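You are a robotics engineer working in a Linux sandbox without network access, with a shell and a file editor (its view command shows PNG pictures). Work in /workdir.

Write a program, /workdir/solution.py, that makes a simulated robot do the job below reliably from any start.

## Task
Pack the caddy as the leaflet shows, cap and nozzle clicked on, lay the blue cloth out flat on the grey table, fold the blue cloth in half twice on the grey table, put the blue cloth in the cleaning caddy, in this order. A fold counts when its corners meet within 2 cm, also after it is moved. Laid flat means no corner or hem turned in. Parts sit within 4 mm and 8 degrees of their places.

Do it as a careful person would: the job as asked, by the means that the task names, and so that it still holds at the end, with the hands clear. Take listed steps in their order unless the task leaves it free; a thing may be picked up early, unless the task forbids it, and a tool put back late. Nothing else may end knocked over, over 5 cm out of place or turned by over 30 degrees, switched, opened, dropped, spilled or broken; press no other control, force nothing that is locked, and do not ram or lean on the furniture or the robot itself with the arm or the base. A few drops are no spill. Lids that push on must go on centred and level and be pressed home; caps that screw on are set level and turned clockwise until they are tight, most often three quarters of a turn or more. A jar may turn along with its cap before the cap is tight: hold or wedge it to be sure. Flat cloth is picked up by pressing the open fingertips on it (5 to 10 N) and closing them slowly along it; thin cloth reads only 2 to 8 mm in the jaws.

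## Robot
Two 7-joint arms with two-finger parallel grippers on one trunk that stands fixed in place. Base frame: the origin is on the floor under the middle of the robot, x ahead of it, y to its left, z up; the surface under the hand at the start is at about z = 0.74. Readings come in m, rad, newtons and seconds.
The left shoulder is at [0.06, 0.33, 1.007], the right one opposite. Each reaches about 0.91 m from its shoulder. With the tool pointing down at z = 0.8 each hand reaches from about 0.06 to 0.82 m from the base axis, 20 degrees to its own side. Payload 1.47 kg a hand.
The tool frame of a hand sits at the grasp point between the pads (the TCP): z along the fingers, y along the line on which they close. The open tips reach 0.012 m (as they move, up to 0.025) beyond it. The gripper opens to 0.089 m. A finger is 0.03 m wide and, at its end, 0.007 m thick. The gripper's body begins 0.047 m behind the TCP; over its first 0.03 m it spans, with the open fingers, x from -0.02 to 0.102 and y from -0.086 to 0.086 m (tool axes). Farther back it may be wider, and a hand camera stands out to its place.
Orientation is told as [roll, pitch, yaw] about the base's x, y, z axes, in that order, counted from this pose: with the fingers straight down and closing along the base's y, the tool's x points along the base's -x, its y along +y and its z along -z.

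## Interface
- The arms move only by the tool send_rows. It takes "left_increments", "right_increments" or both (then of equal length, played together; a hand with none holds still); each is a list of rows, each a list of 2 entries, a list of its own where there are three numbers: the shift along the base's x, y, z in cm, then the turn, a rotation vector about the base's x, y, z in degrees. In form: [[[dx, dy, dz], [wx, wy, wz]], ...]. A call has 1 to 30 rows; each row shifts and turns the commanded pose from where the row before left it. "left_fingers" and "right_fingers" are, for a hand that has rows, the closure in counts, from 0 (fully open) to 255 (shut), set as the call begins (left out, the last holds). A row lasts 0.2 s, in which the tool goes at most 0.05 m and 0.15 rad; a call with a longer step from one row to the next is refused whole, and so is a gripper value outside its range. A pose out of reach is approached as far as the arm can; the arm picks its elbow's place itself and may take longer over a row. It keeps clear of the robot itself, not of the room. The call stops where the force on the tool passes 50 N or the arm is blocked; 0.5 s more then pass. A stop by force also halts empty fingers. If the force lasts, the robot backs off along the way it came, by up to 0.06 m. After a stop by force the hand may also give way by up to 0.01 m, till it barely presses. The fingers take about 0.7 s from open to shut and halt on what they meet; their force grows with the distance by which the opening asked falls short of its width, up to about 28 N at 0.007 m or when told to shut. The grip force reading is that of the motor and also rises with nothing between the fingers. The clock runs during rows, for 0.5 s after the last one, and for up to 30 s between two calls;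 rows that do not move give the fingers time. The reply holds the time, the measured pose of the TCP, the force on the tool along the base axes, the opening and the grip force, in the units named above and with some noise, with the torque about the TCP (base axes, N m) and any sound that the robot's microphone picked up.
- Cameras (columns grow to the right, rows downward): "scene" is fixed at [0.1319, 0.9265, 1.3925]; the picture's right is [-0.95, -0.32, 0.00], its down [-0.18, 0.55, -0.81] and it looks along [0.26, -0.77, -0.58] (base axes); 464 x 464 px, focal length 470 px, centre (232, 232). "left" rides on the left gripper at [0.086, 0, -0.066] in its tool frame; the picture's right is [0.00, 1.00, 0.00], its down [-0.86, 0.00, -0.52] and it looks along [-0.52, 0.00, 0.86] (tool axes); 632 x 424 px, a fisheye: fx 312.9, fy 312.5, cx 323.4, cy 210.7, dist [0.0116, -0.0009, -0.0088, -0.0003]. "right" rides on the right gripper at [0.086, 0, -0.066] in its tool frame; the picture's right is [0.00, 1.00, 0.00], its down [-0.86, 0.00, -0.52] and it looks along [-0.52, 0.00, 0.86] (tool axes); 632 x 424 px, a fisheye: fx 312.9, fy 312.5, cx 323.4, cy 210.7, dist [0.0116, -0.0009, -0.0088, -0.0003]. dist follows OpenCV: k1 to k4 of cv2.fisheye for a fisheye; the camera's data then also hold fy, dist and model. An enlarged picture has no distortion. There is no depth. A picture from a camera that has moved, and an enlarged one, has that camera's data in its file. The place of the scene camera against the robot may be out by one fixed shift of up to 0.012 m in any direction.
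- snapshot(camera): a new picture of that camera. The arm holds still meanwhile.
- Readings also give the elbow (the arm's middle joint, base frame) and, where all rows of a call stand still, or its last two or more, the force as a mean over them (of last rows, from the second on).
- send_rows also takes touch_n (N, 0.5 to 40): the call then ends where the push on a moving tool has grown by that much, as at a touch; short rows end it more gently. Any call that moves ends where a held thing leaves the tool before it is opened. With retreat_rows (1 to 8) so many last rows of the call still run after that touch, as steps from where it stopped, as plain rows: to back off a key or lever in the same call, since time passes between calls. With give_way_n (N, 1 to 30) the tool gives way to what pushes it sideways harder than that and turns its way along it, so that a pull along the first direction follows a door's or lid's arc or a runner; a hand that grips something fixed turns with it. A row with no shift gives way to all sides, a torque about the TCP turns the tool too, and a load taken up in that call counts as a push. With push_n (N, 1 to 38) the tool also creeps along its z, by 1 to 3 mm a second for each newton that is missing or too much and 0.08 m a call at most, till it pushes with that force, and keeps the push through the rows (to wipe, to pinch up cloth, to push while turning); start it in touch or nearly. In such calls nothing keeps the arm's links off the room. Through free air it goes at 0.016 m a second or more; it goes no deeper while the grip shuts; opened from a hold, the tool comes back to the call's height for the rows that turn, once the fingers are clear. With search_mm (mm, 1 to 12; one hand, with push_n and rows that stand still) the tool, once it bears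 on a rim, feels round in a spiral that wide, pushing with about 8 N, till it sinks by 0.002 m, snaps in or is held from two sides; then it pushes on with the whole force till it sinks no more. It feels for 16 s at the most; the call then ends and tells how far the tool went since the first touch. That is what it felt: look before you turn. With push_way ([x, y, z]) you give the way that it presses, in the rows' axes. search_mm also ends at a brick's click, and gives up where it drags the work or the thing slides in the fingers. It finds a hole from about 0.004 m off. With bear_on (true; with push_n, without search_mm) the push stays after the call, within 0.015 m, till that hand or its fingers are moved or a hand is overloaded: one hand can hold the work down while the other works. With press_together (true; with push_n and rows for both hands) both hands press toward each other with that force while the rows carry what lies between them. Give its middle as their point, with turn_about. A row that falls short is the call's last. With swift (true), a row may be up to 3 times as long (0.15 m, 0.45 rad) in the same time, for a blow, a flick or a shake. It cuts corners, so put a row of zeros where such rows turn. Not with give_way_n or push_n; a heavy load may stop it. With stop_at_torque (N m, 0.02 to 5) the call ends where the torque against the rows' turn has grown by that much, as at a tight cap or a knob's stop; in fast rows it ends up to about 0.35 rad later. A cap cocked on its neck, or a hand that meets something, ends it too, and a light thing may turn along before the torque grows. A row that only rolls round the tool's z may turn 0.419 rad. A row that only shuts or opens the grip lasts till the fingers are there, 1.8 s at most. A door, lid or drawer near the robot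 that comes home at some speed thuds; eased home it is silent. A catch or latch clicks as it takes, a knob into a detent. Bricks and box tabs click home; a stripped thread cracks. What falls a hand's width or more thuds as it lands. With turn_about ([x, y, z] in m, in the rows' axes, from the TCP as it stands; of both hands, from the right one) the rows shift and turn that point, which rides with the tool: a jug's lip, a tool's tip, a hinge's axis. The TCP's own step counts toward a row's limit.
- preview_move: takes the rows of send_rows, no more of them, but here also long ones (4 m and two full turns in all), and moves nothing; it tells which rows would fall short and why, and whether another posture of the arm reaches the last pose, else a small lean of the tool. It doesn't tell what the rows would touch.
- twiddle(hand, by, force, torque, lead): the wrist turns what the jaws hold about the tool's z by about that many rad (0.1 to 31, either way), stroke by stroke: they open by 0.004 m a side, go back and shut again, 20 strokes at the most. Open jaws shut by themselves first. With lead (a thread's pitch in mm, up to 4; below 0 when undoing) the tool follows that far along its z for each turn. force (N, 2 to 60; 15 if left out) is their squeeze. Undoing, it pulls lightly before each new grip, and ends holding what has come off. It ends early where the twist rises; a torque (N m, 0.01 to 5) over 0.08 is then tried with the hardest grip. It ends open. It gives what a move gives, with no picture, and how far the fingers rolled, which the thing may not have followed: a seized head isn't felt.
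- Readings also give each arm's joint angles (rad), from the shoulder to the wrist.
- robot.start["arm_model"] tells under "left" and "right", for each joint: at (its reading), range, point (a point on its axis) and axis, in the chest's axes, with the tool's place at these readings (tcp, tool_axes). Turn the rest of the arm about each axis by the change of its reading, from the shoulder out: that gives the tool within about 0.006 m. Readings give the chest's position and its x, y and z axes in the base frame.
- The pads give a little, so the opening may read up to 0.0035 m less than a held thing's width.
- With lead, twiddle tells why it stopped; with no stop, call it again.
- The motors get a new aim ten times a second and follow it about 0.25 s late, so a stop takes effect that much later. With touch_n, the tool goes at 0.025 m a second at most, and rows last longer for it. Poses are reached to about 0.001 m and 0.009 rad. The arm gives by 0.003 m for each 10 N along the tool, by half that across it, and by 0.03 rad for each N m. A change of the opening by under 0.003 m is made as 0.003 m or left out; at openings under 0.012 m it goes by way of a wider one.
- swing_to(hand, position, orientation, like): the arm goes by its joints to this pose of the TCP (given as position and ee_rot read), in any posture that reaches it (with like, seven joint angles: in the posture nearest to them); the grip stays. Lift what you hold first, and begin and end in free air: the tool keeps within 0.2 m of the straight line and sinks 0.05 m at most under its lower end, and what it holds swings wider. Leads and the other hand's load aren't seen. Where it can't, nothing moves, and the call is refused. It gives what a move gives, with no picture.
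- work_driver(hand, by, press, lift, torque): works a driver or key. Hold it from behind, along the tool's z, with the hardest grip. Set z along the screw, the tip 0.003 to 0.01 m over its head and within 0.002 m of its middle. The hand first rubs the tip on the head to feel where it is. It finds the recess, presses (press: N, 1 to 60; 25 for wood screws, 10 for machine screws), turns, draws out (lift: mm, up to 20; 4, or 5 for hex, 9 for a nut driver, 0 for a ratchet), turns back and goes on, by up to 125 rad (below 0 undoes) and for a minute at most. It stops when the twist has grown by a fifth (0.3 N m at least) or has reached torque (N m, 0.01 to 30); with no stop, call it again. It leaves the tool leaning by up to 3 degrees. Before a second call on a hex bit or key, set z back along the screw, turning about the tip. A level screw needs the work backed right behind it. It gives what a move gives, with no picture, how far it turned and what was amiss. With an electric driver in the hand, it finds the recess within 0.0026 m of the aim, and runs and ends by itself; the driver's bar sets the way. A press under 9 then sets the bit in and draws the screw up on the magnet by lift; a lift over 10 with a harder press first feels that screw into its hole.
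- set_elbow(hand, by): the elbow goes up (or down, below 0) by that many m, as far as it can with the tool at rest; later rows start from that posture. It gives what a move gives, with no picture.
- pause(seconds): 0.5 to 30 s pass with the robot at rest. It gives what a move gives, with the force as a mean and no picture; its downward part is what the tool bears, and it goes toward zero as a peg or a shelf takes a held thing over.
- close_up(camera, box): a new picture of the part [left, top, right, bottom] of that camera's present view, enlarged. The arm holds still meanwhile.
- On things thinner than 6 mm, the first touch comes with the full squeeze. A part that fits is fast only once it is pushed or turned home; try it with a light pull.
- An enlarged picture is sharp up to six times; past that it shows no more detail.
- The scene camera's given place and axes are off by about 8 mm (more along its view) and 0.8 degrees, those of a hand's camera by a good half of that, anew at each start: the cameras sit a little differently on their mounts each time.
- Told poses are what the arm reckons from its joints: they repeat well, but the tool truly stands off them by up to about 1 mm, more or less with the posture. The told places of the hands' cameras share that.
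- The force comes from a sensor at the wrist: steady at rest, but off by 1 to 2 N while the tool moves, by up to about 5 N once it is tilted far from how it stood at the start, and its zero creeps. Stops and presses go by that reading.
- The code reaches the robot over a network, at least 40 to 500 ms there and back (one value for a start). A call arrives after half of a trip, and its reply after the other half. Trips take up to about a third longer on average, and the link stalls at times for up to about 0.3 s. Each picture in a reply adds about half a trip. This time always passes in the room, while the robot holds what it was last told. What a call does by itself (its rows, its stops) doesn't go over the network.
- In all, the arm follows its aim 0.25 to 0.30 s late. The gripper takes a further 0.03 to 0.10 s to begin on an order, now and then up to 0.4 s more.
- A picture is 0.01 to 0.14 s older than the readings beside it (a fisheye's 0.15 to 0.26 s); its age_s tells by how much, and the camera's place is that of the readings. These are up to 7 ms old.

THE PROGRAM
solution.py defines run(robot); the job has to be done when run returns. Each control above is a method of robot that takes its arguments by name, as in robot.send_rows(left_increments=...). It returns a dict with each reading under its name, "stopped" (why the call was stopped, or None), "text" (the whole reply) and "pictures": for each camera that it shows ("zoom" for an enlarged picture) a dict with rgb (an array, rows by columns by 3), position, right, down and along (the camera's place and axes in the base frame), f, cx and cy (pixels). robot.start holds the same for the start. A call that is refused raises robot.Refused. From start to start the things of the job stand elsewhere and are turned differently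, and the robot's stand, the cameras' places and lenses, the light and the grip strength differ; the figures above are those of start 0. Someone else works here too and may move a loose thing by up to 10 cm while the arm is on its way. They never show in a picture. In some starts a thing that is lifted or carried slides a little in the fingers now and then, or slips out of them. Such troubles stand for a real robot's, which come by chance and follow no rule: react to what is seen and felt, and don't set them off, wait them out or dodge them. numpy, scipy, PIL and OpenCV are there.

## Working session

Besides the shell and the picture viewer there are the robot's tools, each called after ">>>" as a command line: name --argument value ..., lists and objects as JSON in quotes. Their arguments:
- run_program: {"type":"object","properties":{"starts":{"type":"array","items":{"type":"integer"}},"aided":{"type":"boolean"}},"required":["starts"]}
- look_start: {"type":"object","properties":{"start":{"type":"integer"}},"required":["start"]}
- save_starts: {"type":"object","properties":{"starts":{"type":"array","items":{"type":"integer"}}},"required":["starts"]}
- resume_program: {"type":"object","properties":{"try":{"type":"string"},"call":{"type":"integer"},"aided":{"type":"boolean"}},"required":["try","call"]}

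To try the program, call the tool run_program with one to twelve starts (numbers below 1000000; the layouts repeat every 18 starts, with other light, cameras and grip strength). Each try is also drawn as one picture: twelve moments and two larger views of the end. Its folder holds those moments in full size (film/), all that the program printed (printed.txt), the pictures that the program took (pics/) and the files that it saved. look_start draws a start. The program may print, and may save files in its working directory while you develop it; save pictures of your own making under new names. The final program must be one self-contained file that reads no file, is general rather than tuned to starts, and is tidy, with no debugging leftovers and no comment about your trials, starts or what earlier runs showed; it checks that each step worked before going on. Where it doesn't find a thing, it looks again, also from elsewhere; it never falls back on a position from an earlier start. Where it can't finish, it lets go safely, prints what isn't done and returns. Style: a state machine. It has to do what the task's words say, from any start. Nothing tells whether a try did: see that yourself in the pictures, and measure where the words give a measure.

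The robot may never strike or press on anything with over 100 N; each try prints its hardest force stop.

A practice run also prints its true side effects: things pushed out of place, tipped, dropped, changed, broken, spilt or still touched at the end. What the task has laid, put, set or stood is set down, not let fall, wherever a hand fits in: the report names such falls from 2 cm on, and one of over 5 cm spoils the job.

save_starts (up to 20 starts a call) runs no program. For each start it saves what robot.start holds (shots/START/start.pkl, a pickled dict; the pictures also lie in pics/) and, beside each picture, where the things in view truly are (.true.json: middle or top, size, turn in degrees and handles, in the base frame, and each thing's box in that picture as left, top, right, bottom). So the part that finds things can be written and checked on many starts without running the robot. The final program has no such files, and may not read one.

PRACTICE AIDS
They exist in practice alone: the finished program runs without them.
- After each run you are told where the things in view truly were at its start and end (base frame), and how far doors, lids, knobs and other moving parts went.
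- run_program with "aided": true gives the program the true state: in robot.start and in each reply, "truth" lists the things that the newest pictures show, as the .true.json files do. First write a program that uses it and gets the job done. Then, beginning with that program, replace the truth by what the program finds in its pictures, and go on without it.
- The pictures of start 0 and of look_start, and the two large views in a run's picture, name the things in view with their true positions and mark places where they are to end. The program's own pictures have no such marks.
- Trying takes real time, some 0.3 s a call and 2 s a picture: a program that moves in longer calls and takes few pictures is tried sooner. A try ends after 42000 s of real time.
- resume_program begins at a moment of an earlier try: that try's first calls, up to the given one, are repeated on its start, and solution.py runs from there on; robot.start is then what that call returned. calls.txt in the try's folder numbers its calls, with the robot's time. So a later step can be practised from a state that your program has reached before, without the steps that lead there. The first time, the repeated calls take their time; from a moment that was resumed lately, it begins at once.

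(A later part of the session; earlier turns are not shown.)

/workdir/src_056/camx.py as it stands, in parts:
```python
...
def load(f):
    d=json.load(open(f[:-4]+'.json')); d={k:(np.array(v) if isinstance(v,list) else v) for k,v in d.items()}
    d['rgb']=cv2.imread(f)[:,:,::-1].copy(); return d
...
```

View /workdir/v/b.png

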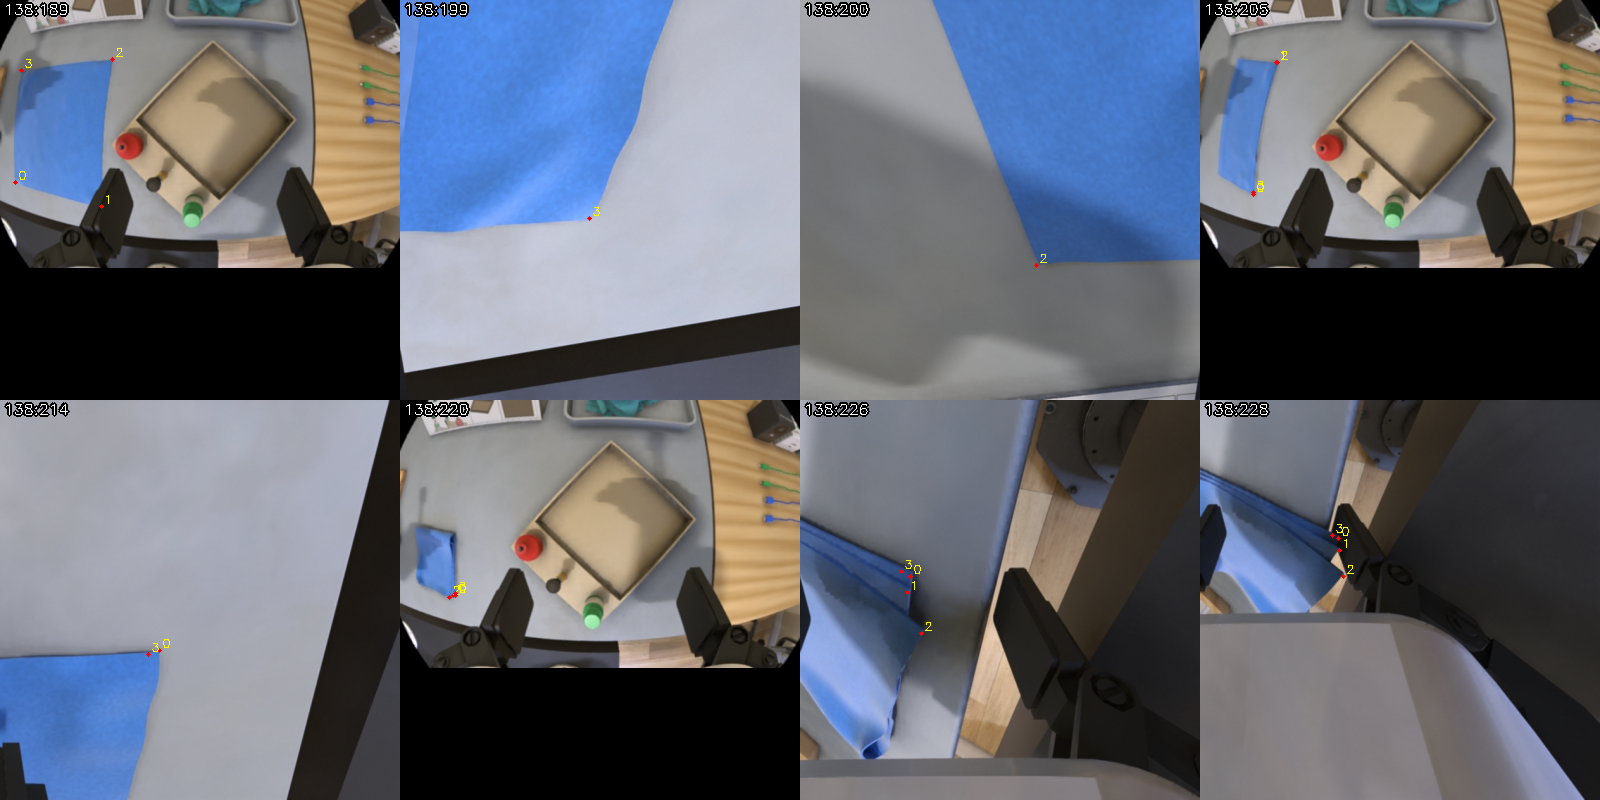

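View /workdir/v/a.png

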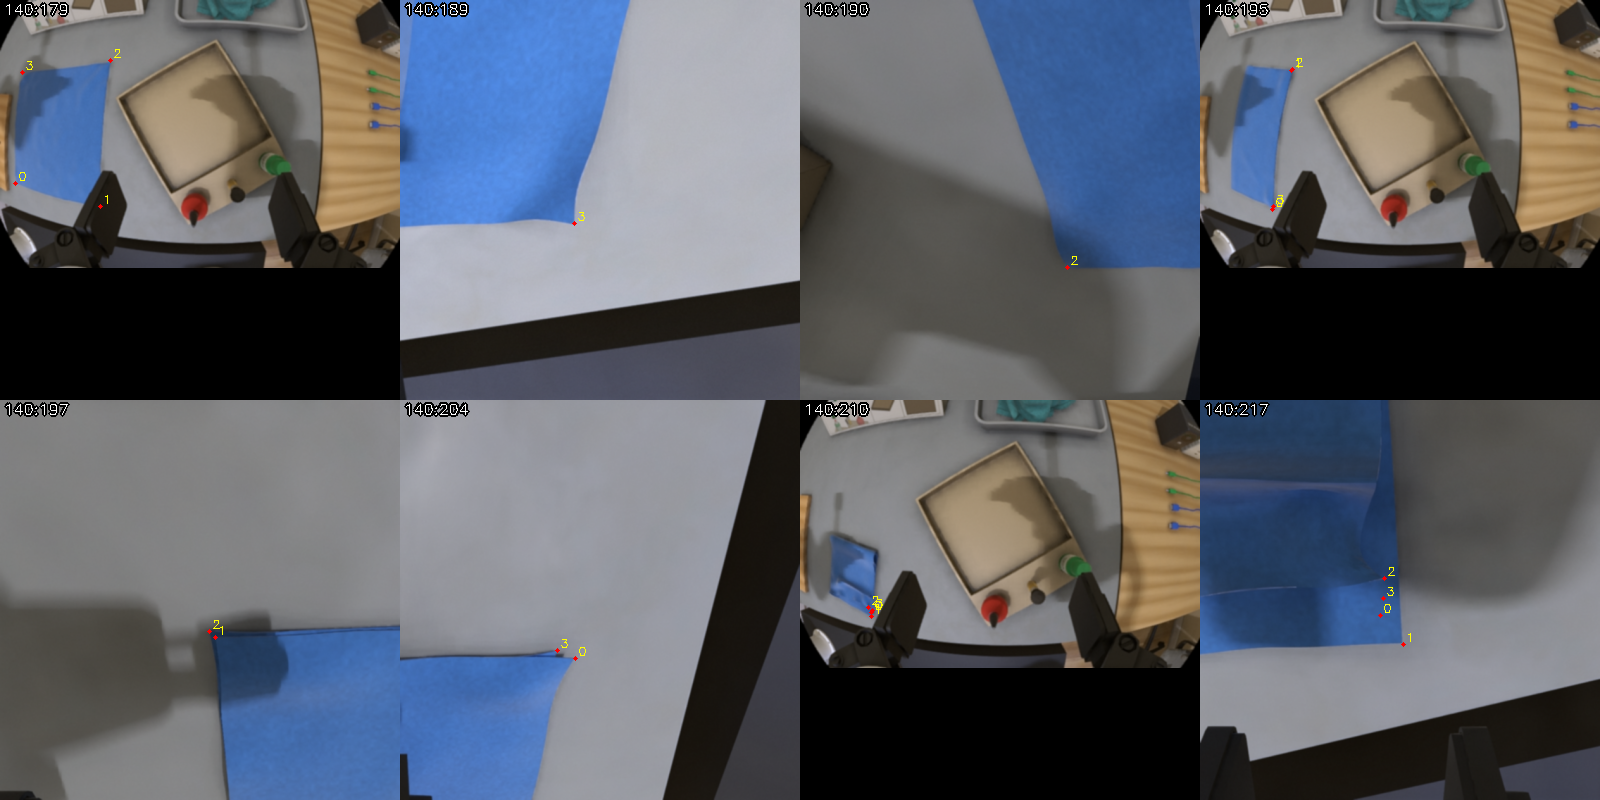

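```bash
cd /workdir && ls runs/056_start130/ runs/059_start140; sed -n 215,232p runs/056_start130/calls.txt | cut -c1-220; python3 - <<'EOF'
import pickle,numpy as np
for s in (140,138,142,143,137,123):
    C=pickle.load(open(f'runs/059_start{s}/calls.pkl','rb'))
    import re
    log=open(f'runs/059_start{s}/log.txt').read()
    a=int(re.search(r'#(\d+) t=\d+ real=\d+ SECOND_FOLD',log).group(1)); b=int(re.search(r'#(\d+) t=\d+ real=\d+ CHECK_SECOND_FOLD',log).group(1))
    print(s)
    for n,name,k,r,_ in C[a+2:b]:
        if name!='send_rows': continue
        T=[t for t in r.get('truth',[]) if t['name']=='blue cloth']
        c=np.round(1000*(np.array(T[0]['own_corners'])-[0,0,.74])).astype(int)[1:3].tolist() if T else None
        print('  ',n,np.round(1000*(np.array(r['right_position'])-[0,0,.74])).astype(int),'gaps %.1f %.1f'%(1000*r['left_finger_gap'],1000*r['right_finger_gap']),'gf',r['left_grip_force'],r['right_grip_force'],'Fz',r['left_force'][2],r['right_force'][2],c)
EOF
```

```text
runs/056_start130/:
calls.txt
film
film.png
pics
printed.txt
solution.py

runs/059_start140:
calls.pkl
calls.txt
film
film.png
log.txt
pics
printed.txt
solution.py
views.pkl
215 485.7 s send_rows
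216 488.3 s send_rows
217 488.6 s close_up
218 491.3 s send_rows
219 493.3 s send_rows
220 493.6 s close_up
221 495.7 s send_rows
222 496.0 s close_up
223 497.1 s send_rows
224 497.4 s close_up
225 500.5 s send_rows
226 501.5 s send_rows
227 502.9 s send_rows
228 504.4 s send_rows
229 505.9 s send_rows
230 507.9 s send_rows
231 510.2 s send_rows
232 510.5 s close_up
140
   198 [597 -19  29] gaps 48.3 48.3 gf 0.1 0.0 Fz 0.0 -0.4 [[610, -38, 4], [612, -40, 1]]
   199 [598 -19  24] gaps 48.6 48.6 gf 0.6 1.1 Fz 4.0 5.0 [[611, -38, 4], [613, -40, 1]]
   200 [592 -18  26] gaps 32.3 31.9 gf 0.5 0.4 Fz 5.1 6.8 [[602, -35, 9], [601, -34, 1]]
   201 [582 -14  27] gaps 13.3 14.1 gf 1.3 0.2 Fz 7.0 6.0 [[583, -29, 10], [583, -26, 1]]
   202 [577 -12  27] gaps 4.9 4.2 gf 28.4 27.8 Fz 5.9 5.8 [[574, -26, 7], [575, -23, 1]]
   203 [363  22  98] gaps 4.9 3.4 gf 27.9 28.4 Fz -0.3 -0.2 [[359, 7, 77], [360, 10, 72]]
   205 [316  30  41] gaps 4.9 3.4 gf 28.0 27.7 Fz 0.8 -0.7 [[312, 16, 21], [313, 19, 15]]
   206 [248  45  71] gaps 29.6 29.6 gf 0.0 0.1 Fz -0.4 -0.1 [[243, 33, 14], [271, 32, 19]]
   207 [234 -14 141] gaps 29.6 29.6 gf 0.1 0.1 Fz -0.1 -0.3 [[243, 33, 14], [271, 32, 19]]
138
   208 [614 -86  29] gaps 47.9 48.2 gf 0.0 0.0 Fz 0.2 0.0 [[627, -104, 3], [628, -106, 1]]
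   209 [614 -86  24] gaps 48.2 49.0 gf 0.7 0.9 Fz 5.3 6.2 [[628, -103, 3], [630, -106, 1]]
   210 [608 -85  26] gaps 31.0 32.4 gf 2.0 0.8 Fz 6.3 6.6 [[619, -101, 7], [618, -102, 2]]
   211 [600 -82  26] gaps 14.8 14.4 gf 0.6 0.3 Fz 7.2 6.5 [[602, -94, 6], [603, -90, 1]]
   212 [595 -80  27] gaps 5.8 7.2 gf 2.9 8.5 Fz 5.8 5.6 [[594, -92, 6], [595, -87, 1]]
   213 [377 -35  97] gaps 5.8 6.1 gf 3.4 5.2 Fz -0.2 -0.6 [[375, -46, 76], [376, -39, 70]]
   215 [329 -22  41] gaps 5.8 6.1 gf 2.7 5.4 Fz 0.5 0.4 [[327, -33, 20], [329, -27, 14]]
   216 [261  -6  71] gaps 29.5 29.9 gf 0.2 0.1 Fz -0.2 -0.7 [[283, -28, 7], [275, -10, 8]]
   217 [246 -63 141] gaps 29.5 29.9 gf 0.0 0.0 Fz -0.1 -0.4 [[283, -28, 7], [275, -10, 8]]
142
   204 [617 -89  29] gaps 48.5 48.5 gf 0.0 0.1 Fz -0.1 -0.1 [[628, -101, 3], [632, -108, 1]]
   205 [618 -89  24] gaps 48.8 49.2 gf 0.6 1.6 Fz 5.0 5.8 [[629, -102, 3], [633, -108, 1]]
   206 [611 -86  26] gaps 32.5 31.2 gf 1.7 1.0 Fz 6.3 6.7 [[622, -98, 12], [620, -103, 4]]
   207 [604 -84  27] gaps 12.3 14.4 gf 2.4 1.3 Fz 6.8 6.4 [[608, -94, 14], [606, -99, 4]]
   208 [598 -83  27] gaps 9.1 6.5 gf 27.4 21.8 Fz 5.8 5.6 [[598, -90, 8], [596, -97, 2]]
   209 [383 -35  97] gaps 8.7 6.1 gf 27.9 20.4 Fz 0.1 -0.3 [[383, -42, 78], [381, -49, 73]]
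   211 [331 -21  41] gaps 8.7 6.1 gf 27.6 20.3 Fz 0.2 -0.3 [[331, -28, 23], [329, -35, 17]]
   212 [263  -4  72] gaps 30.0 30.0 gf 0.1 0.1 Fz 0.0 -0.5 [[286, -21, 11], [287, -25, 15]]
   213 [249 -63 140] gaps 30.0 30.0 gf 0.1 0.0 Fz 0.1 -0.5 [[286, -21, 11], [287, -25, 15]]
143
   190 [623 -79  28] gaps 48.5 48.5 gf 0.0 0.0 Fz 0.0 0.4 [[636, -94, 3], [637, -101, 1]]
   191 [624 -80  24] gaps 48.8 48.8 gf 0.4 0.4 Fz 4.6 5.4 [[637, -94, 3], [638, -101, 1]]
   192 [618 -78  26] gaps 32.5 32.5 gf 0.8 1.2 Fz 5.7 6.2 [[630, -93, 11], [627, -99, 2]]
   193 [609 -76  26] gaps 14.7 14.5 gf 0.7 1.7 Fz 7.8 7.5 [[612, -88, 12], [611, -94, 1]]
   194 [604 -75  27] gaps 6.7 8.5 gf 14.5 13.3 Fz 6.0 6.1 [[604, -85, 7], [603, -93, 1]]
   195 [390 -32  97] gaps 6.7 6.5 gf 14.5 7.7 Fz 0.1 0.1 [[388, -42, 78], [387, -49, 70]]
   197 [335 -19  41] gaps 6.7 6.5 gf 15.0 8.2 Fz 0.2 0.3 [[333, -29, 21], [332, -36, 13]]
   198 [267  -3  71] gaps 29.5 29.5 gf 0.2 0.0 Fz 0.1 0.4 [[289, -19, 14], [293, -26, 13]]
   199 [252 -62 141] gaps 29.5 29.5 gf 0.0 0.0 Fz 0.1 0.5 [[289, -19, 14], [293, -26, 13]]
137
   191 [616 -91  28] gaps 48.0 48.4 gf 0.1 0.0 Fz 0.0 -0.1 [[629, -102, 3], [635, -106, 1]]
   192 [619 -90  24] gaps 48.4 48.7 gf 0.7 0.9 Fz 4.8 4.9 [[630, -102, 3], [636, -106, 1]]
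   193 [613 -88  26] gaps 30.1 31.9 gf 0.4 1.1 Fz 5.8 5.3 [[625, -97, 20], [623, -101, 4]]
   194 [604 -85  27] gaps 14.3 14.9 gf 0.1 6.9 Fz 6.0 7.4 [[609, -92, 22], [606, -96, 3]]
   195 [600 -85  27] gaps 7.7 13.3 gf 8.8 27.2 Fz 4.5 6.0 [[604, -91, 22], [601, -96, 3]]
   196 [381 -36  98] gaps 7.7 13.3 gf 8.7 27.5 Fz 0.1 -0.2 [[386, -42, 93], [390, -47, 64]]
   198 [333 -25  40] gaps 7.7 13.3 gf 8.6 27.7 Fz 0.3 -0.2 [[338, -30, 36], [337, -35, 12]]
   199 [265  -8  71] gaps 29.5 30.1 gf 0.1 0.0 Fz 0.0 0.3 [[285, -23, 5], [291, -26, 14]]
   200 [252 -67 140] gaps 29.5 30.1 gf 0.1 0.0 Fz 0.2 -0.4 [[285, -23, 5], [291, -26, 14]]
123
   190 [622 -69  29] gaps 49.0 47.6 gf 0.0 0.0 Fz 0.5 -0.5 [[632, -85, 3], [634, -87, 1]]
   191 [623 -71  22] gaps 49.3 47.9 gf 0.9 0.9 Fz 5.0 5.0 [[632, -87, 5], [635, -87, 1]]
   192 [617 -68  24] gaps 32.3 30.9 gf 1.6 0.6 Fz 5.7 6.5 [[627, -83, 12], [627, -82, 2]]
   193 [608 -66  25] gaps 12.9 13.3 gf 1.5 4.9 Fz 7.9 6.4 [[611, -77, 14], [611, -77, 1]]
   194 [603 -65  24] gaps 7.5 6.1 gf 11.9 21.9 Fz 5.8 5.5 [[602, -76, 6], [602, -75, 1]]
   195 [390 -13  95] gaps 7.5 6.1 gf 11.7 21.5 Fz -0.1 -0.4 [[388, -24, 76], [388, -23, 70]]
   197 [334   4  42] gaps 7.5 6.1 gf 12.1 20.7 Fz 0.3 0.1 [[332, -7, 22], [332, -7, 17]]
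   198 [266  20  72] gaps 29.6 29.9 gf 0.1 0.1 Fz -0.2 -0.5 [[288, 0, 13], [291, 2, 17]]
   199 [251 -38 142] gaps 29.6 29.9 gf 0.1 0.0 Fz 0.1 0.1 [[288, 0, 13], [291, 2, 17]]
```

```bash
cd /workdir && cat src/e_plan.py; sed -n 1,60p src/c_parts.py; cat src/d_room.py
```

```text
# ---------------------------------------------------------------- how to carry a part

STAND_OFF = 0.065
ENTRY = {SPRAY: 0.024, BRUSH: 0.024, BLOWER: 0.024, CAP: 0.024, NOZZLE: 0.01}
BASES = {CAP: (SPRAY, 0.083), NOZZLE: (BLOWER, 0.085)}


class Grip:
    """A way to hold a part: the angle of its top from the back of the hand towards the camera (degrees), the height
    on the part that lies between the pads, how far behind the tips and towards the camera that is (mm), and a cost."""

    def __init__(self, slant, height, depth, shift=0.0, cost=0.0):
        self.slant, self.cost = np.radians(slant), cost
        self.height, self.depth, self.shift = height / 1000, depth / 1000, shift / 1000

    def width(self, part):
        """The part's greatest width between the pads."""
        beyond = np.linspace(0, part.length, 50) - self.height
        behind = self.depth + beyond * np.cos(self.slant)
        between = (np.abs(self.shift + beyond * np.sin(self.slant)) < 0.015) & (behind > 0) & (behind < 0.038)
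        return 2 * max(part.radius_at(self.height + by) for by in beyond[between])

    def poses(self, placed):
        """Tool poses all round the part that hold it so, with the jaws closing nearly level."""
        axis = placed.axis
        first = unit(np.cross(axis, UP if abs(axis[2]) < 0.95 else heading(0)))
        turns = np.arange(24)[:, None] * np.pi / 12
        y = np.cos(turns) * first + np.sin(turns) * np.cross(axis, first)
        x = np.sin(self.slant) * axis + np.cos(self.slant) * np.cross(axis, y)
        R = np.dstack([x, y, np.cross(x, y)])
        R = R[(np.abs(y[:, 2]) < 0.3) & (R[:, 2, 2] < 0.2) & (x[:, 2] > -0.8)]
        return placed.at(self.height) - R @ [self.shift, 0, tip_length(self.width(placed.part)) - self.depth], R


GRIPS = {
    SPRAY: [Grip(0, 66, 11), Grip(40, 60, 15), Grip(70, 52, 11), Grip(90, 50, 15), Grip(-90, 50, 15)],
    BLOWER: [Grip(0, 50, 12), Grip(40, 50, 15), Grip(65, 50, 16), Grip(82.6, 50, 18), Grip(-82.6, 50, 18)],
    BRUSH: [Grip(38, 54, 12), Grip(50, 58, 14), Grip(65, 58, 14), Grip(72, 60, 4.5, cost=0.5), Grip(88, 60, 8.5),
            Grip(-88, 60, 8.5)],
    CAP: [Grip(0, 19, 11), Grip(35, 20, 7, cost=0.2), Grip(75, 19, 8.5), Grip(90, 17, 12), Grip(-90, 15, 12),
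          Grip(160, 12, 9, -5), Grip(-110, 14, 7, -3), Grip(180, 13, 13), Grip(90, 28, 12, cost=0.4),
          Grip(90, 2, 12, cost=0.4), Grip(-90, 28, 12, cost=0.4), Grip(-90, 2, 12, cost=0.4)],
    NOZZLE: [Grip(-45, 13, 4.6, -10.4), Grip(100, 12, 6.5), Grip(-100, 12, 6.5), Grip(0, 12, 8),
             Grip(100, 0, 8.5, cost=0.3), Grip(-100, 0, 8.5, cost=0.3), Grip(-60, 11, 5.9, -11.6, 0.2),
             Grip(100, 32, 3.2, cost=0.6), Grip(-100, 32, 3.2, cost=0.6)]}


@dataclass
class Hold:
    """A hand at a part: its pose, its joints, how wide it can open there, and what speaks against it."""
    p: np.ndarray
    R: np.ndarray
    q: np.ndarray
    opening: float
    cost: float


@dataclass
class Transfer:
    """One trip of a part: to its seat, or to a free spot where the other hand or another grip takes over."""
    hand: str
    grip: Grip
    pick: Hold
    place: Hold
    target: Placed
    final: bool
    cost: float


def seat_of(part, room):
    """Where the part belongs."""
    if part in BASES:
        base, height = room.parts[BASES[part][0]], BASES[part][1]
        return Placed(part, base.at(height + part.length / 2), base.axis)
    hole = room.slabs[CADDY].place([*HOLES[part][:2], 0])
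    return Placed(part, at_height(hole, HOLE_FLOOR + part.length / 2), UP)


def stand_off(p, R, rise=0.0):
    return p - STAND_OFF * R[..., 2] + rise * UP


class Planner:
    """Finds the cheapest chain of one or two trips that brings a part to its seat."""

    def __init__(self, body, room, part, failed=()):
        self.body, self.part, self.failed = body, part, failed
        self.heights = room.heights((part,), max(0.74, room.parts[part].centre[0] + 0.07))
        self.obstacles = Obstacles(self.heights)
        self.at_seat = Obstacles(room.heights(but=(part, BASES[part][0]))) if part in BASES else self.obstacles
        self.seat = seat_of(part, room)
        self.seats = {(hand, grip): self.holds(hand, grip, [self.seat], self.at_seat, ENTRY[part])[0]
                      for hand, grip in product(HANDS, GRIPS[part])}

    def holds(self, hand, grip, places, obstacles, rise=0.0):
        """For each place of the part, the ways in which that hand can hold it there."""
        poses = [grip.poses(placed) for placed in places]
        owner = np.repeat(np.arange(len(places)), [len(p) for p, _ in poses])
        p, R = (np.concatenate(column) for column in zip(*poses))
        arm, width, found = self.body.arms[hand], grip.width(self.part), [[] for _ in places]
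        (fingers, rest), (wide, wide_rest) = (hand_shape(width, width + extra) for extra in (0.009, 0.02))
        wrists, opposite = p - 0.25 * R[..., 2], self.body.arms[other(hand)].shoulder
        keep = ((np.linalg.norm(wrists - arm.shoulder, axis=1) < 0.73) & (np.hypot(*(wrists - opposite).T[:2]) > 0.25)
                & ((wrists[:, 0] > 0.17) | (np.abs(wrists[:, 1]) > 0.5)))
        p, R, owner = p[keep], R[keep], owner[keep]
        short = np.maximum(-obstacles.clearance(p, R, fingers, 0.0025), 0) / np.maximum(-R[:, 2, 2], 0.01)
        p = p - (short + 0.001 * (short > 0))[:, None] * R[..., 2]
        keep = (short < 0.55 * grip.depth - 0.001) & (obstacles.clearance(p, R, rest, 0.008) > 0.004)
        p, R, owner, short = p[keep], R[keep], owner[keep], short[keep]
        q, back = arm.postures(p, R), stand_off(p, R, rise)
        slack = np.minimum(arm.slack(q), arm.slack(arm.postures(back, R)))
        height = np.minimum(obstacles.arm_clearance(arm, q), obstacles.clearance(p, R, wide_rest, 0.02) + 0.01)
        roomy = (obstacles.clearance(p, R, wide, 0.008) > -0.0005) & (obstacles.clearance(p, R, wide_rest, 0.008) > 0)
        cost = (3 * np.clip(0.3 - slack, 0, 1) + 15 * np.clip(0.04 - height, 0, 0.04) + 0.5 * ~roomy
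                + 0.2 * np.arccos(np.clip(-R[:, 2, 2], -1, 1)) + 1.5 * np.abs(R[:, 2, 1])
                + 2.5 * np.clip(0.45 - q[:, 5], 0, 0.4) + 2 * short / grip.depth)
        for other_hand, place, turned in self.failed:
            alike = (np.linalg.norm(p - place, axis=1) < 0.03) & ((R * turned).sum((1, 2)) > 2.8)
            cost += 2.5 * alike * (other_hand == hand)
        for i in np.flatnonzero((slack > 0.03) & (obstacles.arm_clearance(arm, q) > 0)):
            found[owner[i]].append(Hold(p[i], R[i], q[i], width + (0.02 if roomy[i] else 0.009), cost[i]))
        return found

    def trip(self, hand, grip, picks, places, target, extra=0.0):
        now = self.body.joints(hand)
        trips = [Transfer(hand, grip, pick, place, target, target is self.seat, extra + grip.cost + pick.cost
                          + place.cost + 0.04 * (np.abs(pick.q - now).sum() + np.abs(pick.q - place.q).sum()))
                 for pick, place in product(picks, places)]
        return min(trips, key=lambda trip: trip.cost, default=None)

    def free_spots(self):
        """A few well spread places on the bare table between the arms, with a cost for being hemmed in."""
        x, y = GRID[..., 0], GRID[..., 1]
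        room = CELL * cv2.distanceTransform(np.uint8((self.heights < TABLE + 0.002) & (x > NEAR_EDGE)), cv2.DIST_L2, 5)
        merit = np.minimum(room, 0.1) - 0.15 * np.abs(y) - 0.2 * np.clip(x - 0.5, 0, 1)
        merit[(room < self.part.length / 2 + 0.015) | (x < NEAR_EDGE + 0.065) | (np.abs(y) > 0.3)] = -1
        spots = []
        while merit.max() > -1 and len(spots) < 10:
            cell = np.unravel_index(merit.argmax(), merit.shape)
            spots.append((GRID[cell], 6 * max(0.0, 0.09 - room[cell])))
            merit[np.linalg.norm(GRID - GRID[cell], axis=-1) < 0.06] = -1
        return spots

    def stopovers(self):
        """Ways to leave the part on the table, each with the cost of getting it from there to its seat."""
        tilts = [tilt for tilt in self.part.tilts if tilt < 3 and (tilt > 1 or self.part.radius > 0.013)]
        axes = [np.cos(tilt) * UP + np.sin(tilt) * heading(azimuth)
                for tilt in tilts for azimuth in (np.arange(12) * np.pi / 6 if tilt else (0.0,))]
        pairs = list(product(self.free_spots(), axes))
        places = [Placed(self.part, spot + self.part.rise(axis) * UP, axis) for (spot, _), axis in pairs]
        costs = np.full(len(places), np.inf)
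        for (hand, grip), seats in self.seats.items():
            for i, picks in enumerate(self.holds(hand, grip, places, self.obstacles) if seats and places else ()):
                best = [min(holds, key=lambda hold: hold.cost) for holds in (picks, seats) if holds]
                if picks:
                    onward = grip.cost + best[0].cost + best[1].cost + 0.04 * np.abs(best[0].q - best[1].q).sum()
                    costs[i] = min(costs[i], 0.6 + onward + pairs[i][0][1])
        return [(placed, cost) for placed, cost in zip(places, costs) if cost < np.inf]

    def plan(self, placed, patience):
        """The next trip for the part; the less patience is left, the more a stopover counts against it."""
        picks = {key: self.holds(*key, [placed], self.obstacles)[0] for key in self.seats}
        trips = [self.trip(*key, picks[key], self.seats[key], self.seat) for key in self.seats]
        if min((trip.cost for trip in trips if trip), default=np.inf) > 1.0:
            stopovers = self.stopovers()
            for key in (key for key in self.seats if picks[key] and stopovers):
                holds = self.holds(*key, [target for target, _ in stopovers], self.obstacles)
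                trips += [self.trip(*key, picks[key], places, target, cost + 2.0 * (1 - patience))
                          for places, (target, cost) in zip(holds, stopovers)]
        return min((trip for trip in trips if trip), key=lambda trip: trip.cost, default=None)

    def onward(self, trip, to_seat):
        """A new end for a trip whose part is in the hand already."""
        ends = [(self.seat, 0.0 if to_seat else 9.0, self.seats[trip.hand, trip.grip])]
        stopovers = self.stopovers()
        if stopovers:
            holds = self.holds(trip.hand, trip.grip, [target for target, _ in stopovers], self.obstacles)
            ends += [(*stopover, places) for stopover, places in zip(stopovers, holds)]
        here = replace(trip.pick, q=self.body.joints(trip.hand))
        trips = [self.trip(trip.hand, trip.grip, [here], places, target, cost) for target, cost, places in ends]
        return min((trip for trip in trips if trip), key=lambda trip: trip.cost, default=None)


# ---------------------------------------------------------------- the parts

class Part:
    """A round part: its profile as (height, radius, colour up to the next ring) in mm, how it can rest, the image
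    in which its edges show best, the score that a true fit reaches, and how closely its edges follow the profile."""

    def __init__(self, name, profile, tilts, edge_image, fair_fit=0.42, finest=0.0009):
        self.name, self.tilts, self.edge_image = name, np.radians(tilts), edge_image
        self.fair_fit, self.finest = fair_fit, finest
        self.heights, self.radii = np.array([ring[:2] for ring in profile]).T / 1000
        self.colours = [ring[2] for ring in profile[:-1]]
        self.edged = [colour not in (None, "white") for colour in self.colours]
        self.length, self.radius = self.heights.max(), self.radii.max()

    def radius_at(self, height):
        return float(np.interp(height, self.heights[1:-1], self.radii[1:-1]))

    def rise(self, axis):
        """The height of its middle over its lowest point."""
        heights = (self.heights - self.length / 2) * axis[2] - self.radii * np.linalg.norm(axis[:2])
        return float(-heights.min())


def redness(view, inside):
    return view.rgb @ np.float32([0.5, -1, 0.5])


def greenness(view, inside):
    return -redness(view, inside)


def blackness(view, inside):
    """Falls from a black part to whatever is beside it, but no further from its shadow to the lit table."""
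    light = view.rgb.max(2)
    own = np.median(light[inside]) if inside.any() else 0.3
    return -0.6 * np.log(np.clip(light, 0.05, 1.6 * own + 0.03))


def lack_of_blue(view, inside):
    return -view.rgb[..., 2]


SPRAY = Part("spray", [(0, 0, "green"), (0, 16, "green"), (2, 18, "green"), (37, 18, "white"), (70.5, 18.3, "green"),
                       (77, 18.3, "green"), (83, 13.5, "green"), (83, 11, "white"), (94.5, 11, "white"),
                       (94.5, 6.8, "white"), (107, 6.8, "white"), (107, 0, None)], (0, 90), greenness)
BLOWER = Part("blower", [(0, 0, "red"), (0, 17.3, "red"), (2.5, 20.3, "red"), (28, 20.3, "red"), (40, 25.2, "red"),
                         (60, 25.2, "red"), (66, 22.5, "red"), (82, 9.4, "red"), (85, 9.4, "red"), (85, 3.8, None),
                         (95, 3.8, None), (95, 0, None)], (0, 82.6), redness)
CAP = Part("cap", [(0, 0, "green"), (0, 13.85, "green"), (28.3, 13.85, "green"), (30, 12.4, "green"), (30, 0, None)],
           (0, 90, 180), greenness)
NOZZLE = Part("nozzle", [(0, 0, "dark"), (0, 7.15, "dark"), (15, 7.15, "dark"), (45.8, 2, "dark"), (45.8, 0, None)],
              (100, 0), blackness, 0.55)
BRUSH = Part("brush", [(0, 0, None), (0, 8, None), (15, 8, "yellow"), (66, 8, None), (83, 8, "dark"),
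                       (106, 12.1, "dark"), (114, 5.6, "dark"), (114, 0, None)], (0, 88), lack_of_blue, 0.55, 0.002)
PARTS = (SPRAY, BRUSH, BLOWER, CAP, NOZZLE)


@dataclass


# ---------------------------------------------------------------- what stands in the way

CELL = 0.0025
GRID = np.dstack([*np.meshgrid(np.arange(440) * CELL - 0.1, np.arange(760) * CELL - 1.0), np.full((760, 440), TABLE)])


def to_cells(points):
    return (np.asarray(points)[..., :2] - GRID[0, 0, :2]) / CELL


def look_up(image, points):
    cells = np.clip(np.rint(to_cells(points)), 0, np.array(image.shape[::-1]) - 1).astype(int)
    return image[cells[..., 1], cells[..., 0]]


def paint(image, points, value):
    cv2.fillConvexPoly(image, cv2.convexHull(np.int32(16 * to_cells(points).reshape(-1, 2))), float(value), shift=4)
    return image


def widened(image, margin):
    width = 2 * round(margin / CELL) + 1
    shape = cv2.MORPH_ELLIPSE if width < 20 else cv2.MORPH_RECT
    return cv2.dilate(image, cv2.getStructuringElement(shape, (width, width)) if width > 3 else np.ones((3, 3)))


class Room:
    """What stands on the table, as far as it has been seen, and how high it reaches."""

    def __init__(self, shoulders):
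        self.slabs, self.parts, self.packed = {}, {}, set()
        self.cloth, self.cloth_top = np.zeros(GRID.shape[:2], bool), TABLE + 0.075
        x, y = GRID[..., 0], GRID[..., 1]
        basket, desk = 0.1 * ((x > 0.69) & (y < -0.2)), 0.2 * ((x > 0.6) & (y < -0.7))
        robot = 0.33 * ((x < 0.03) & (np.abs(y) < 0.4))
        self.fixed = np.float32(TABLE + np.max([basket, desk, robot], axis=0))
        for shoulder in shoulders:
            paint(self.fixed, shoulder + 0.07 * SPOKES, 0.92)

    def lay(self, laid):
        """Notes a slab's new place; the packed parts go along with the caddy."""
        old = self.slabs.get(laid.slab)
        for part in self.packed if laid.slab is CADDY else ():
            placed = self.parts[part]
            shift = laid.place(old.own(placed.centre)) - placed.centre
            self.parts[part] = placed.moved(shift * [1, 1, 0], turn((laid.yaw - old.yaw) * UP))
        self.slabs[laid.slab] = laid

    def doubt(self, placed):
        """How much it counts against a sighting that it is far from where the part was last seen, or from the board."""
        known = self.parts.get(placed.part, self.slabs.get(BOARD))
        return 0.0 if known is None else 0.6 * min(np.linalg.norm((placed.centre - known.centre)[:2]), 0.4) ** 1.5

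    def floors(self):
        """The height of the table and of the wooden things on it."""
        image = np.full(GRID.shape[:2], TABLE, np.float32)
        for slab, laid in self.slabs.items():
            paint(image, laid.place(slab.outline), slab.top)
            for hollow in slab.pockets + [[x, y, 0] + radius * SPOKES for x, y, radius in slab.holes]:
                paint(image, laid.place(hollow), HOLE_FLOOR)
        return image

    def supports(self, point, radius):
        """The heights that a part near that point may rest at."""
        around = point + radius * np.linspace(0, 1, 7)[:, None, None] * SPOKES
        heights = {round(float(height), 3) for height in np.unique(look_up(self.floors(), around))}
        return sorted(heights | (set(np.arange(TABLE + 0.01, self.cloth_top, 0.02)) if self.on_cloth(point) else set()))

    def on_cloth(self, point):
        return look_up(self.cloth, point + 0.03 * SPOKES).mean() > 0.45

    def bears(self, placed, within):
        """Whether there is something at the right height under the part's weight."""
        foot = placed.centre[2] - placed.part.rise(placed.axis)
        weight = placed.at(placed.part.length * (0.35 if placed.part is NOZZLE else 0.5))
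        if placed.part is BRUSH and placed.axis[2] > 0.9 and abs(foot - HOLE_FLOOR) > 0.003:
            return False
        return self.on_cloth(weight) or bool((np.abs(np.array(self.supports(weight, within)) - foot) < 0.003).any())

    def heights(self, but=(), leaflet_from=0.74, with_cloth=True):
        leaflet = TABLE + np.clip(1.4 * (GRID[..., 0] - leaflet_from), 0, 0.3) * (GRID[..., 1] < 0.27)
        inward = CELL * cv2.distanceTransform(np.uint8(self.cloth), cv2.DIST_L2, 5)
        cloth = np.minimum(TABLE + 0.004 * self.cloth + 1.5 * inward, self.cloth_top if with_cloth else TABLE)
        image = np.float32(np.max([self.floors(), self.fixed, leaflet, cloth], axis=0))
        for slab, laid in self.slabs.items():
            if slab.pegs:
                paint(image, min(laid.place(slab.pegs), key=lambda peg: peg[0]) + 0.004 * SPOKES, slab.top + 0.009)
        for rings in (placed.rings() for part, placed in self.parts.items() if part not in but):
            for pair in zip(rings, rings[1:]):
                image = np.maximum(image, paint(np.zeros_like(image), np.array(pair), np.max(pair, axis=(0, 1))[2]))
        return image

    def hides(self, view, but=None):
        """Where the packed parts stand in a picture."""
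        covers = [self.parts[part].cover(view) for part in self.packed if part is not but]
        width = 2 * round(0.002 / view.grain(view.on_level(view.size / 2, TABLE))) + 1
        return cv2.dilate(np.uint8(np.any(covers + [0 * view.fingers], axis=0)), np.ones((width, width))) > 0

    def see_cloth(self, view):
        level = GRID + 0.015 * UP
        shown = view.sample(view.fingers, level) < 0.5
        blue = np.uint8(view.sample(view.coloured("blue") & view.on_table, level) > 0.5)
        self.cloth[shown] = cv2.morphologyEx(blue, cv2.MORPH_OPEN, np.ones((3, 3)))[shown] > 0


def box_points(xs, ys, zs, spacing):
    return np.array(list(product(*(np.linspace(a, b, int(abs(b - a) / spacing) + 2) for a, b in (xs, ys, zs)))))


def hand_shape(narrow, wide):
    """Points on the fingers and on the rest of the hand, in the tool frame, over a range of openings."""
    tip, inner, outer = tip_length(narrow), narrow / 2, wide / 2
    fingers = box_points((-0.015, 0.015), (inner, outer + 0.0075), (tip - 0.04, tip), 0.009)
    rest = np.r_[box_points((-0.02, 0.02), (outer, outer + 0.042), (-0.075, tip - 0.046), 0.02),
                 box_points((-0.02, 0.102), (0.0, 0.025), (-0.09, -0.047), 0.024),
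                 box_points((-0.038, 0.038), (0.0, 0.05), (-0.15, -0.08), 0.026),
                 box_points((-0.042, 0.042), (0.0, 0.04), (-0.29, -0.17), 0.03)]
    return tuple(np.r_[points, points * [1, -1, 1]] for points in (fingers, rest))


class Obstacles:
    """Heights round the table, widened by several margins, and how far a hand keeps above them."""

    def __init__(self, heights):
        self.maps = {margin: widened(heights, margin) for margin in (0.0025, 0.008, 0.02, 0.045)}

    def above(self, points, margin):
        return (points[..., 2] - look_up(self.maps[margin], points)).min(-1)

    def clearance(self, p, R, points, margin):
        """For each pose, the least height over the obstacles of points that ride with the tool."""
        return self.above(p[:, None] + points @ R.transpose(0, 2, 1), margin)

    def arm_clearance(self, arm, q):
        """The least height over the obstacles of the forearm and of the wrist with its motors."""
        _, _, joints, axes = arm.forward(np.nan_to_num(q))
        wrist, across = joints[:, 5], 0.08 * axes[:, 5]
        ends = (joints[:, 3], wrist), (joints[:, 6] - 0.06 * axes[:, 6], wrist), (wrist - across, wrist + across)
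        return self.above(np.concatenate([np.linspace(*pair, 4, axis=1) for pair in ends], axis=1), 0.045) - 0.055
```

```bash
cd /workdir && cat t/nz2.py; python3 t/nz2.py | tail -60 | cut -c1-200
```

```text
import glob,re,numpy as np,sys
part=sys.argv[1] if len(sys.argv)>1 else 'nozzle'
rows=[]
for f in sorted(glob.glob('runs/0[45]*/log.txt')):
    L=open(f).read().split('\n'); base=held=None; plan=''
    for i,l in enumerate(L):
        if l.startswith('      plan'): plan=l
        m=re.search(r'seat True.*base \w+ .*ERR\[(.*?)\] T(\d+)',l)
        if m: base=np.array(m[1].split(),float); bt=int(m[2])
        m=re.search(r'held nominal %s .*?ERR\[(.*?)\] T(\d+) \| fit %s s([\d.]+) .*?ERR\[(.*?)\]'%(part,part),l)
        if m: held=np.array((m[4] if float(m[3])>.45 else m[1]).split(),float); ht=int(m[2]); used=float(m[3])
        if 'SEAT_PART '+part in l and base is not None and held is not None:
            seg=[]
            for x in L[i+1:]:
                if re.match(r'#\d+ t=',x): break
                seg.append(x)
            pr=[x for x in seg if x.startswith('      press')]
            dn=[x for x in seg if x.startswith('      down')]
            if not pr: continue
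            first='True' in pr[0] or (len(pr)>1 and 'press 2 ' in pr[1] and 'True' in pr[1]); anyc='True' in pr[-1]
            d=(held-base)[:2]
            rows.append((np.linalg.norm(d),f[5:-8],l.split('|')[1][1],plan.split()[2],held[:2],base[:2],ht,bt,dn[0].split()[1],first,anyc,used)); base=held=None
for r in sorted(rows,key=lambda r:r[0]): print('%.1f'%r[0],*r[1:])
0.3 048_start86 r g-45/13 [-0.3 -0.3] [-0.6 -0.4] 2 0 10.1 True True 0.19
0.4 045_start42 r g-45/13 [ 0.9 -0.2] [ 0.6 -0.5] 1 0 8.4 True True 0.2
0.4 048_start82 r g-45/13 [ 0.2 -0.2] [0.4 0.2] 1 0 10.4 True True 0.24
0.5 045_start38 l g-45/13 [-0.3  0.3] [-0.6  0.7] 1 0 10.2 False True 0.19
0.5 047_start61 r g-45/13 [-0.2  0.1] [-0.7  0.1] 1 0 9.4 True True 0.25
0.5 047_start64 r g-45/13 [ 0.1 -0. ] [0.6 0.1] 2 0 10.0 True True 0.31
0.5 049_start22 r g-45/13 [-0.2 -0. ] [-0.1 -0.5] 1 0 12.5 False False 0.12
0.6 048_start77 l g-45/13 [0.7 1.3] [1.3 1.5] 1 0 9.1 True True 0.19
0.6 055_start118 r g-45/13 [-0.1  0.2] [-0.3  0.8] 1 0 11.5 True True 0.37
0.6 047_start58 r g-45/13 [-0.3  0.1] [0.2 0.5] 1 0 9.7 True True 0.26
0.7 045_start53 r g-45/13 [-0.1 -0.3] [0.5 0. ] 1 0 10.0 True True 0.22
0.7 055_start115 r g-45/13 [0.1 0.1] [-0.2 -0.5] 1 0 12.3 True True 0.12
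0.7 055_start119 r g-45/13 [0.3 0.4] [0.9 0.7] 1 0 9.9 True True 0.16
0.7 048_start73 r g-45/13 [-0.3 -0.2] [ 0.4 -0.1] 1 0 11.8 True True 0.2
0.7 048_start80 r g-45/13 [ 0.7 -0.3] [ 0.9 -1. ] 1 0 9.4 True True 0.08
0.8 055_start116 r g-45/13 [-0.1 -0.3] [-0.6 -0.9] 1 0 10.0 True True 0.18
0.8 047_start59 l g-45/13 [-0.2 -0.3] [ 0.2 -1. ] 1 0 10.7 True True 0.14
0.8 059_start143 r g-45/13 [-0.4  0.4] [0.  1.1] 0 0 12.1 True True 0.17
0.8 059_start142 r g-45/13 [0.4 0.8] [ 0.6 -0. ] 1 0 12.0 True True 0.19
0.8 048_start75 r g-45/13 [ 0.6 -0.4] [ 0. -1.] 1 0 10.5 True True 0.18
1.0 055_start120 r g-45/13 [-0.1  0.7] [ 0.3 -0.2] 1 0 11.5 True True 0.06
1.0 045_start52 r g-45/13 [0.2 0.1] [ 0.2 -0.9] 0 0 10.8 True True 0.14
1.0 049_start39 r g-45/13 [ 0.3 -0.2] [-0.7 -0.2] 4 0 13.1 True True 0.11
1.0 049_start43 r g-45/13 [-0.3 -0.1] [-0.4  0.9] 1 0 11.5 True True 0.16
1.0 047_start54 r g-45/13 [0.4 0.2] [-0.6  0.4] 1 0 10.6 True True 0.26
1.0 048_start89 r g-45/13 [-0.4 -0.1] [0.6 0.2] 2 0 10.9 True True 0.26
1.0 049_start25 l g-45/13 [ 1.  -0.8] [0.7 0.2] 0 0 9.7 False True 0.24
1.0 055_start112 r g-45/13 [-0.7  0.1] [ 0.3 -0.2] 1 0 10.0 True True 0.26
1.0 059_start144 r g-45/13 [0.2 0.3] [ 0.5 -0.7] 1 0 12.8 True True 0.23
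1.1 053_start101 r g-45/13 [0.8 0.1] [0.7 1.2] 1 0 10.6 True True 0.11
1.2 059_start123 r g-45/13 [-2.1 -1.1] [-1.1 -0.5] 1 0 11.4 True True 0.37
1.2 049_start21 r g-45/13 [ 0.7 -0.4] [ 0.3 -1.5] 3 0 9.7 True True 0.2
1.2 048_start72 r g-45/13 [-0.   0.6] [ 0.4 -0.5] 1 0 12.7 True True 0.23
1.2 049_start24 r g-45/13 [0.8 0.5] [1.  1.7] 1 0 11.3 True True 0.14
1.3 059_start140 l g100/32 [-2.7  1.1] [-1.7  0.3] 1 0 12.9 False False 0.31
1.3 055_start101 r g100/32 [-0.2 -0.3] [0.8 0.6] 2 0 14.2 False False 0.27
1.4 059_start137 r g-45/13 [ 0.2 -0.8] [-0.   0.6] 5 0 11.7 True True 0.24
1.4 049_start49 r g-45/13 [-0.6  0.3] [ 0.7 -0.3] 1 0 10.4 True True 0.23
1.4 055_start121 r g-45/13 [-0.6 -0.1] [0.  1.2] 1 0 11.5 False False 0.2
1.5 047_start57 r g-45/13 [ 0.6 -0.7] [-0.5  0.3] 3 0 9.3 True True 0.36
1.5 055_start122 l g100/32 [1.6 0.5] [0.1 0.8] 1 0 14.2 False False 0.45
1.6 047_start67 r g-45/13 [-0.1 -0.5] [-1.1  0.7] 0 0 10.7 True True 0.37
1.6 049_start31 r g-45/13 [-0.8 -0.4] [0.7 0.1] 1 0 10.2 True True 0.21
1.6 045_start51 r g-45/13 [-0.   0.1] [ 1.6 -0.1] 3 0 13.5 False False 0.14
1.6 048_start88 r g-45/13 [ 0.8 -0.6] [-0.8 -0.3] 1 0 13.3 True True 0.08
1.7 045_start50 l g100/32 [-0.9 -0.8] [-0.2  0.7] 0 0 11.1 True True 0.51
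1.7 049_start65 r g-45/13 [-0.5 -0.1] [0.6 1.2] 1 0 10.5 True True 0.17
1.7 055_start113 l g-45/13 [0.1 0.5] [-1.  -0.8] 1 0 11.2 False False 0.11
1.7 045_start39 r g-45/13 [1.  0.3] [-0.  -1.1] 4 0 15.0 False False 0.06
1.8 048_start84 r g-45/13 [0.  1.3] [-0.4 -0.5] 4 0 10.9 True True 0.18
1.9 059_start131 l g-45/13 [-0.2  0.8] [-0.3 -1.1] 1 0 12.3 False False 0.22
2.1 045_start47 r g-45/13 [-0.1 -1.5] [0.8 0.4] 0 0 12.7 True True 0.1
2.2 059_start135 l g-45/13 [ 0.6 -0. ] [-1.  -1.5] 2 0 10.6 False False 0.19
2.2 049_start33 r g-45/13 [-0.7  0.5] [-1.8 -1.4] 1 0 13.7 True True 0.11
2.3 048_start78 r g-45/13 [-0.5  1. ] [ 1.  -0.7] 1 0 11.0 False False 0.16
2.6 045_start48 r g-45/13 [-0.1  1. ] [-1.  -1.4] 3 0 12.0 True True 0.21
2.7 055_start117 l g-45/13 [-1.  -0.5] [-2.5 -2.7] 1 0 12.0 False False 0.19
2.9 047_start69 r g-45/13 [-1.4 -2.4] [-0.8  0.4] 1 0 13.0 False False 0.14
2.9 057_start131 l g-45/13 [-0.   1.1] [ 0.4 -1.8] 2 0 12.1 False False 0.26
3.4 055_start114 r g-45/13 [-0.8  3.5] [0.8 0.5] 2 0 11.3 False False 0.21
```

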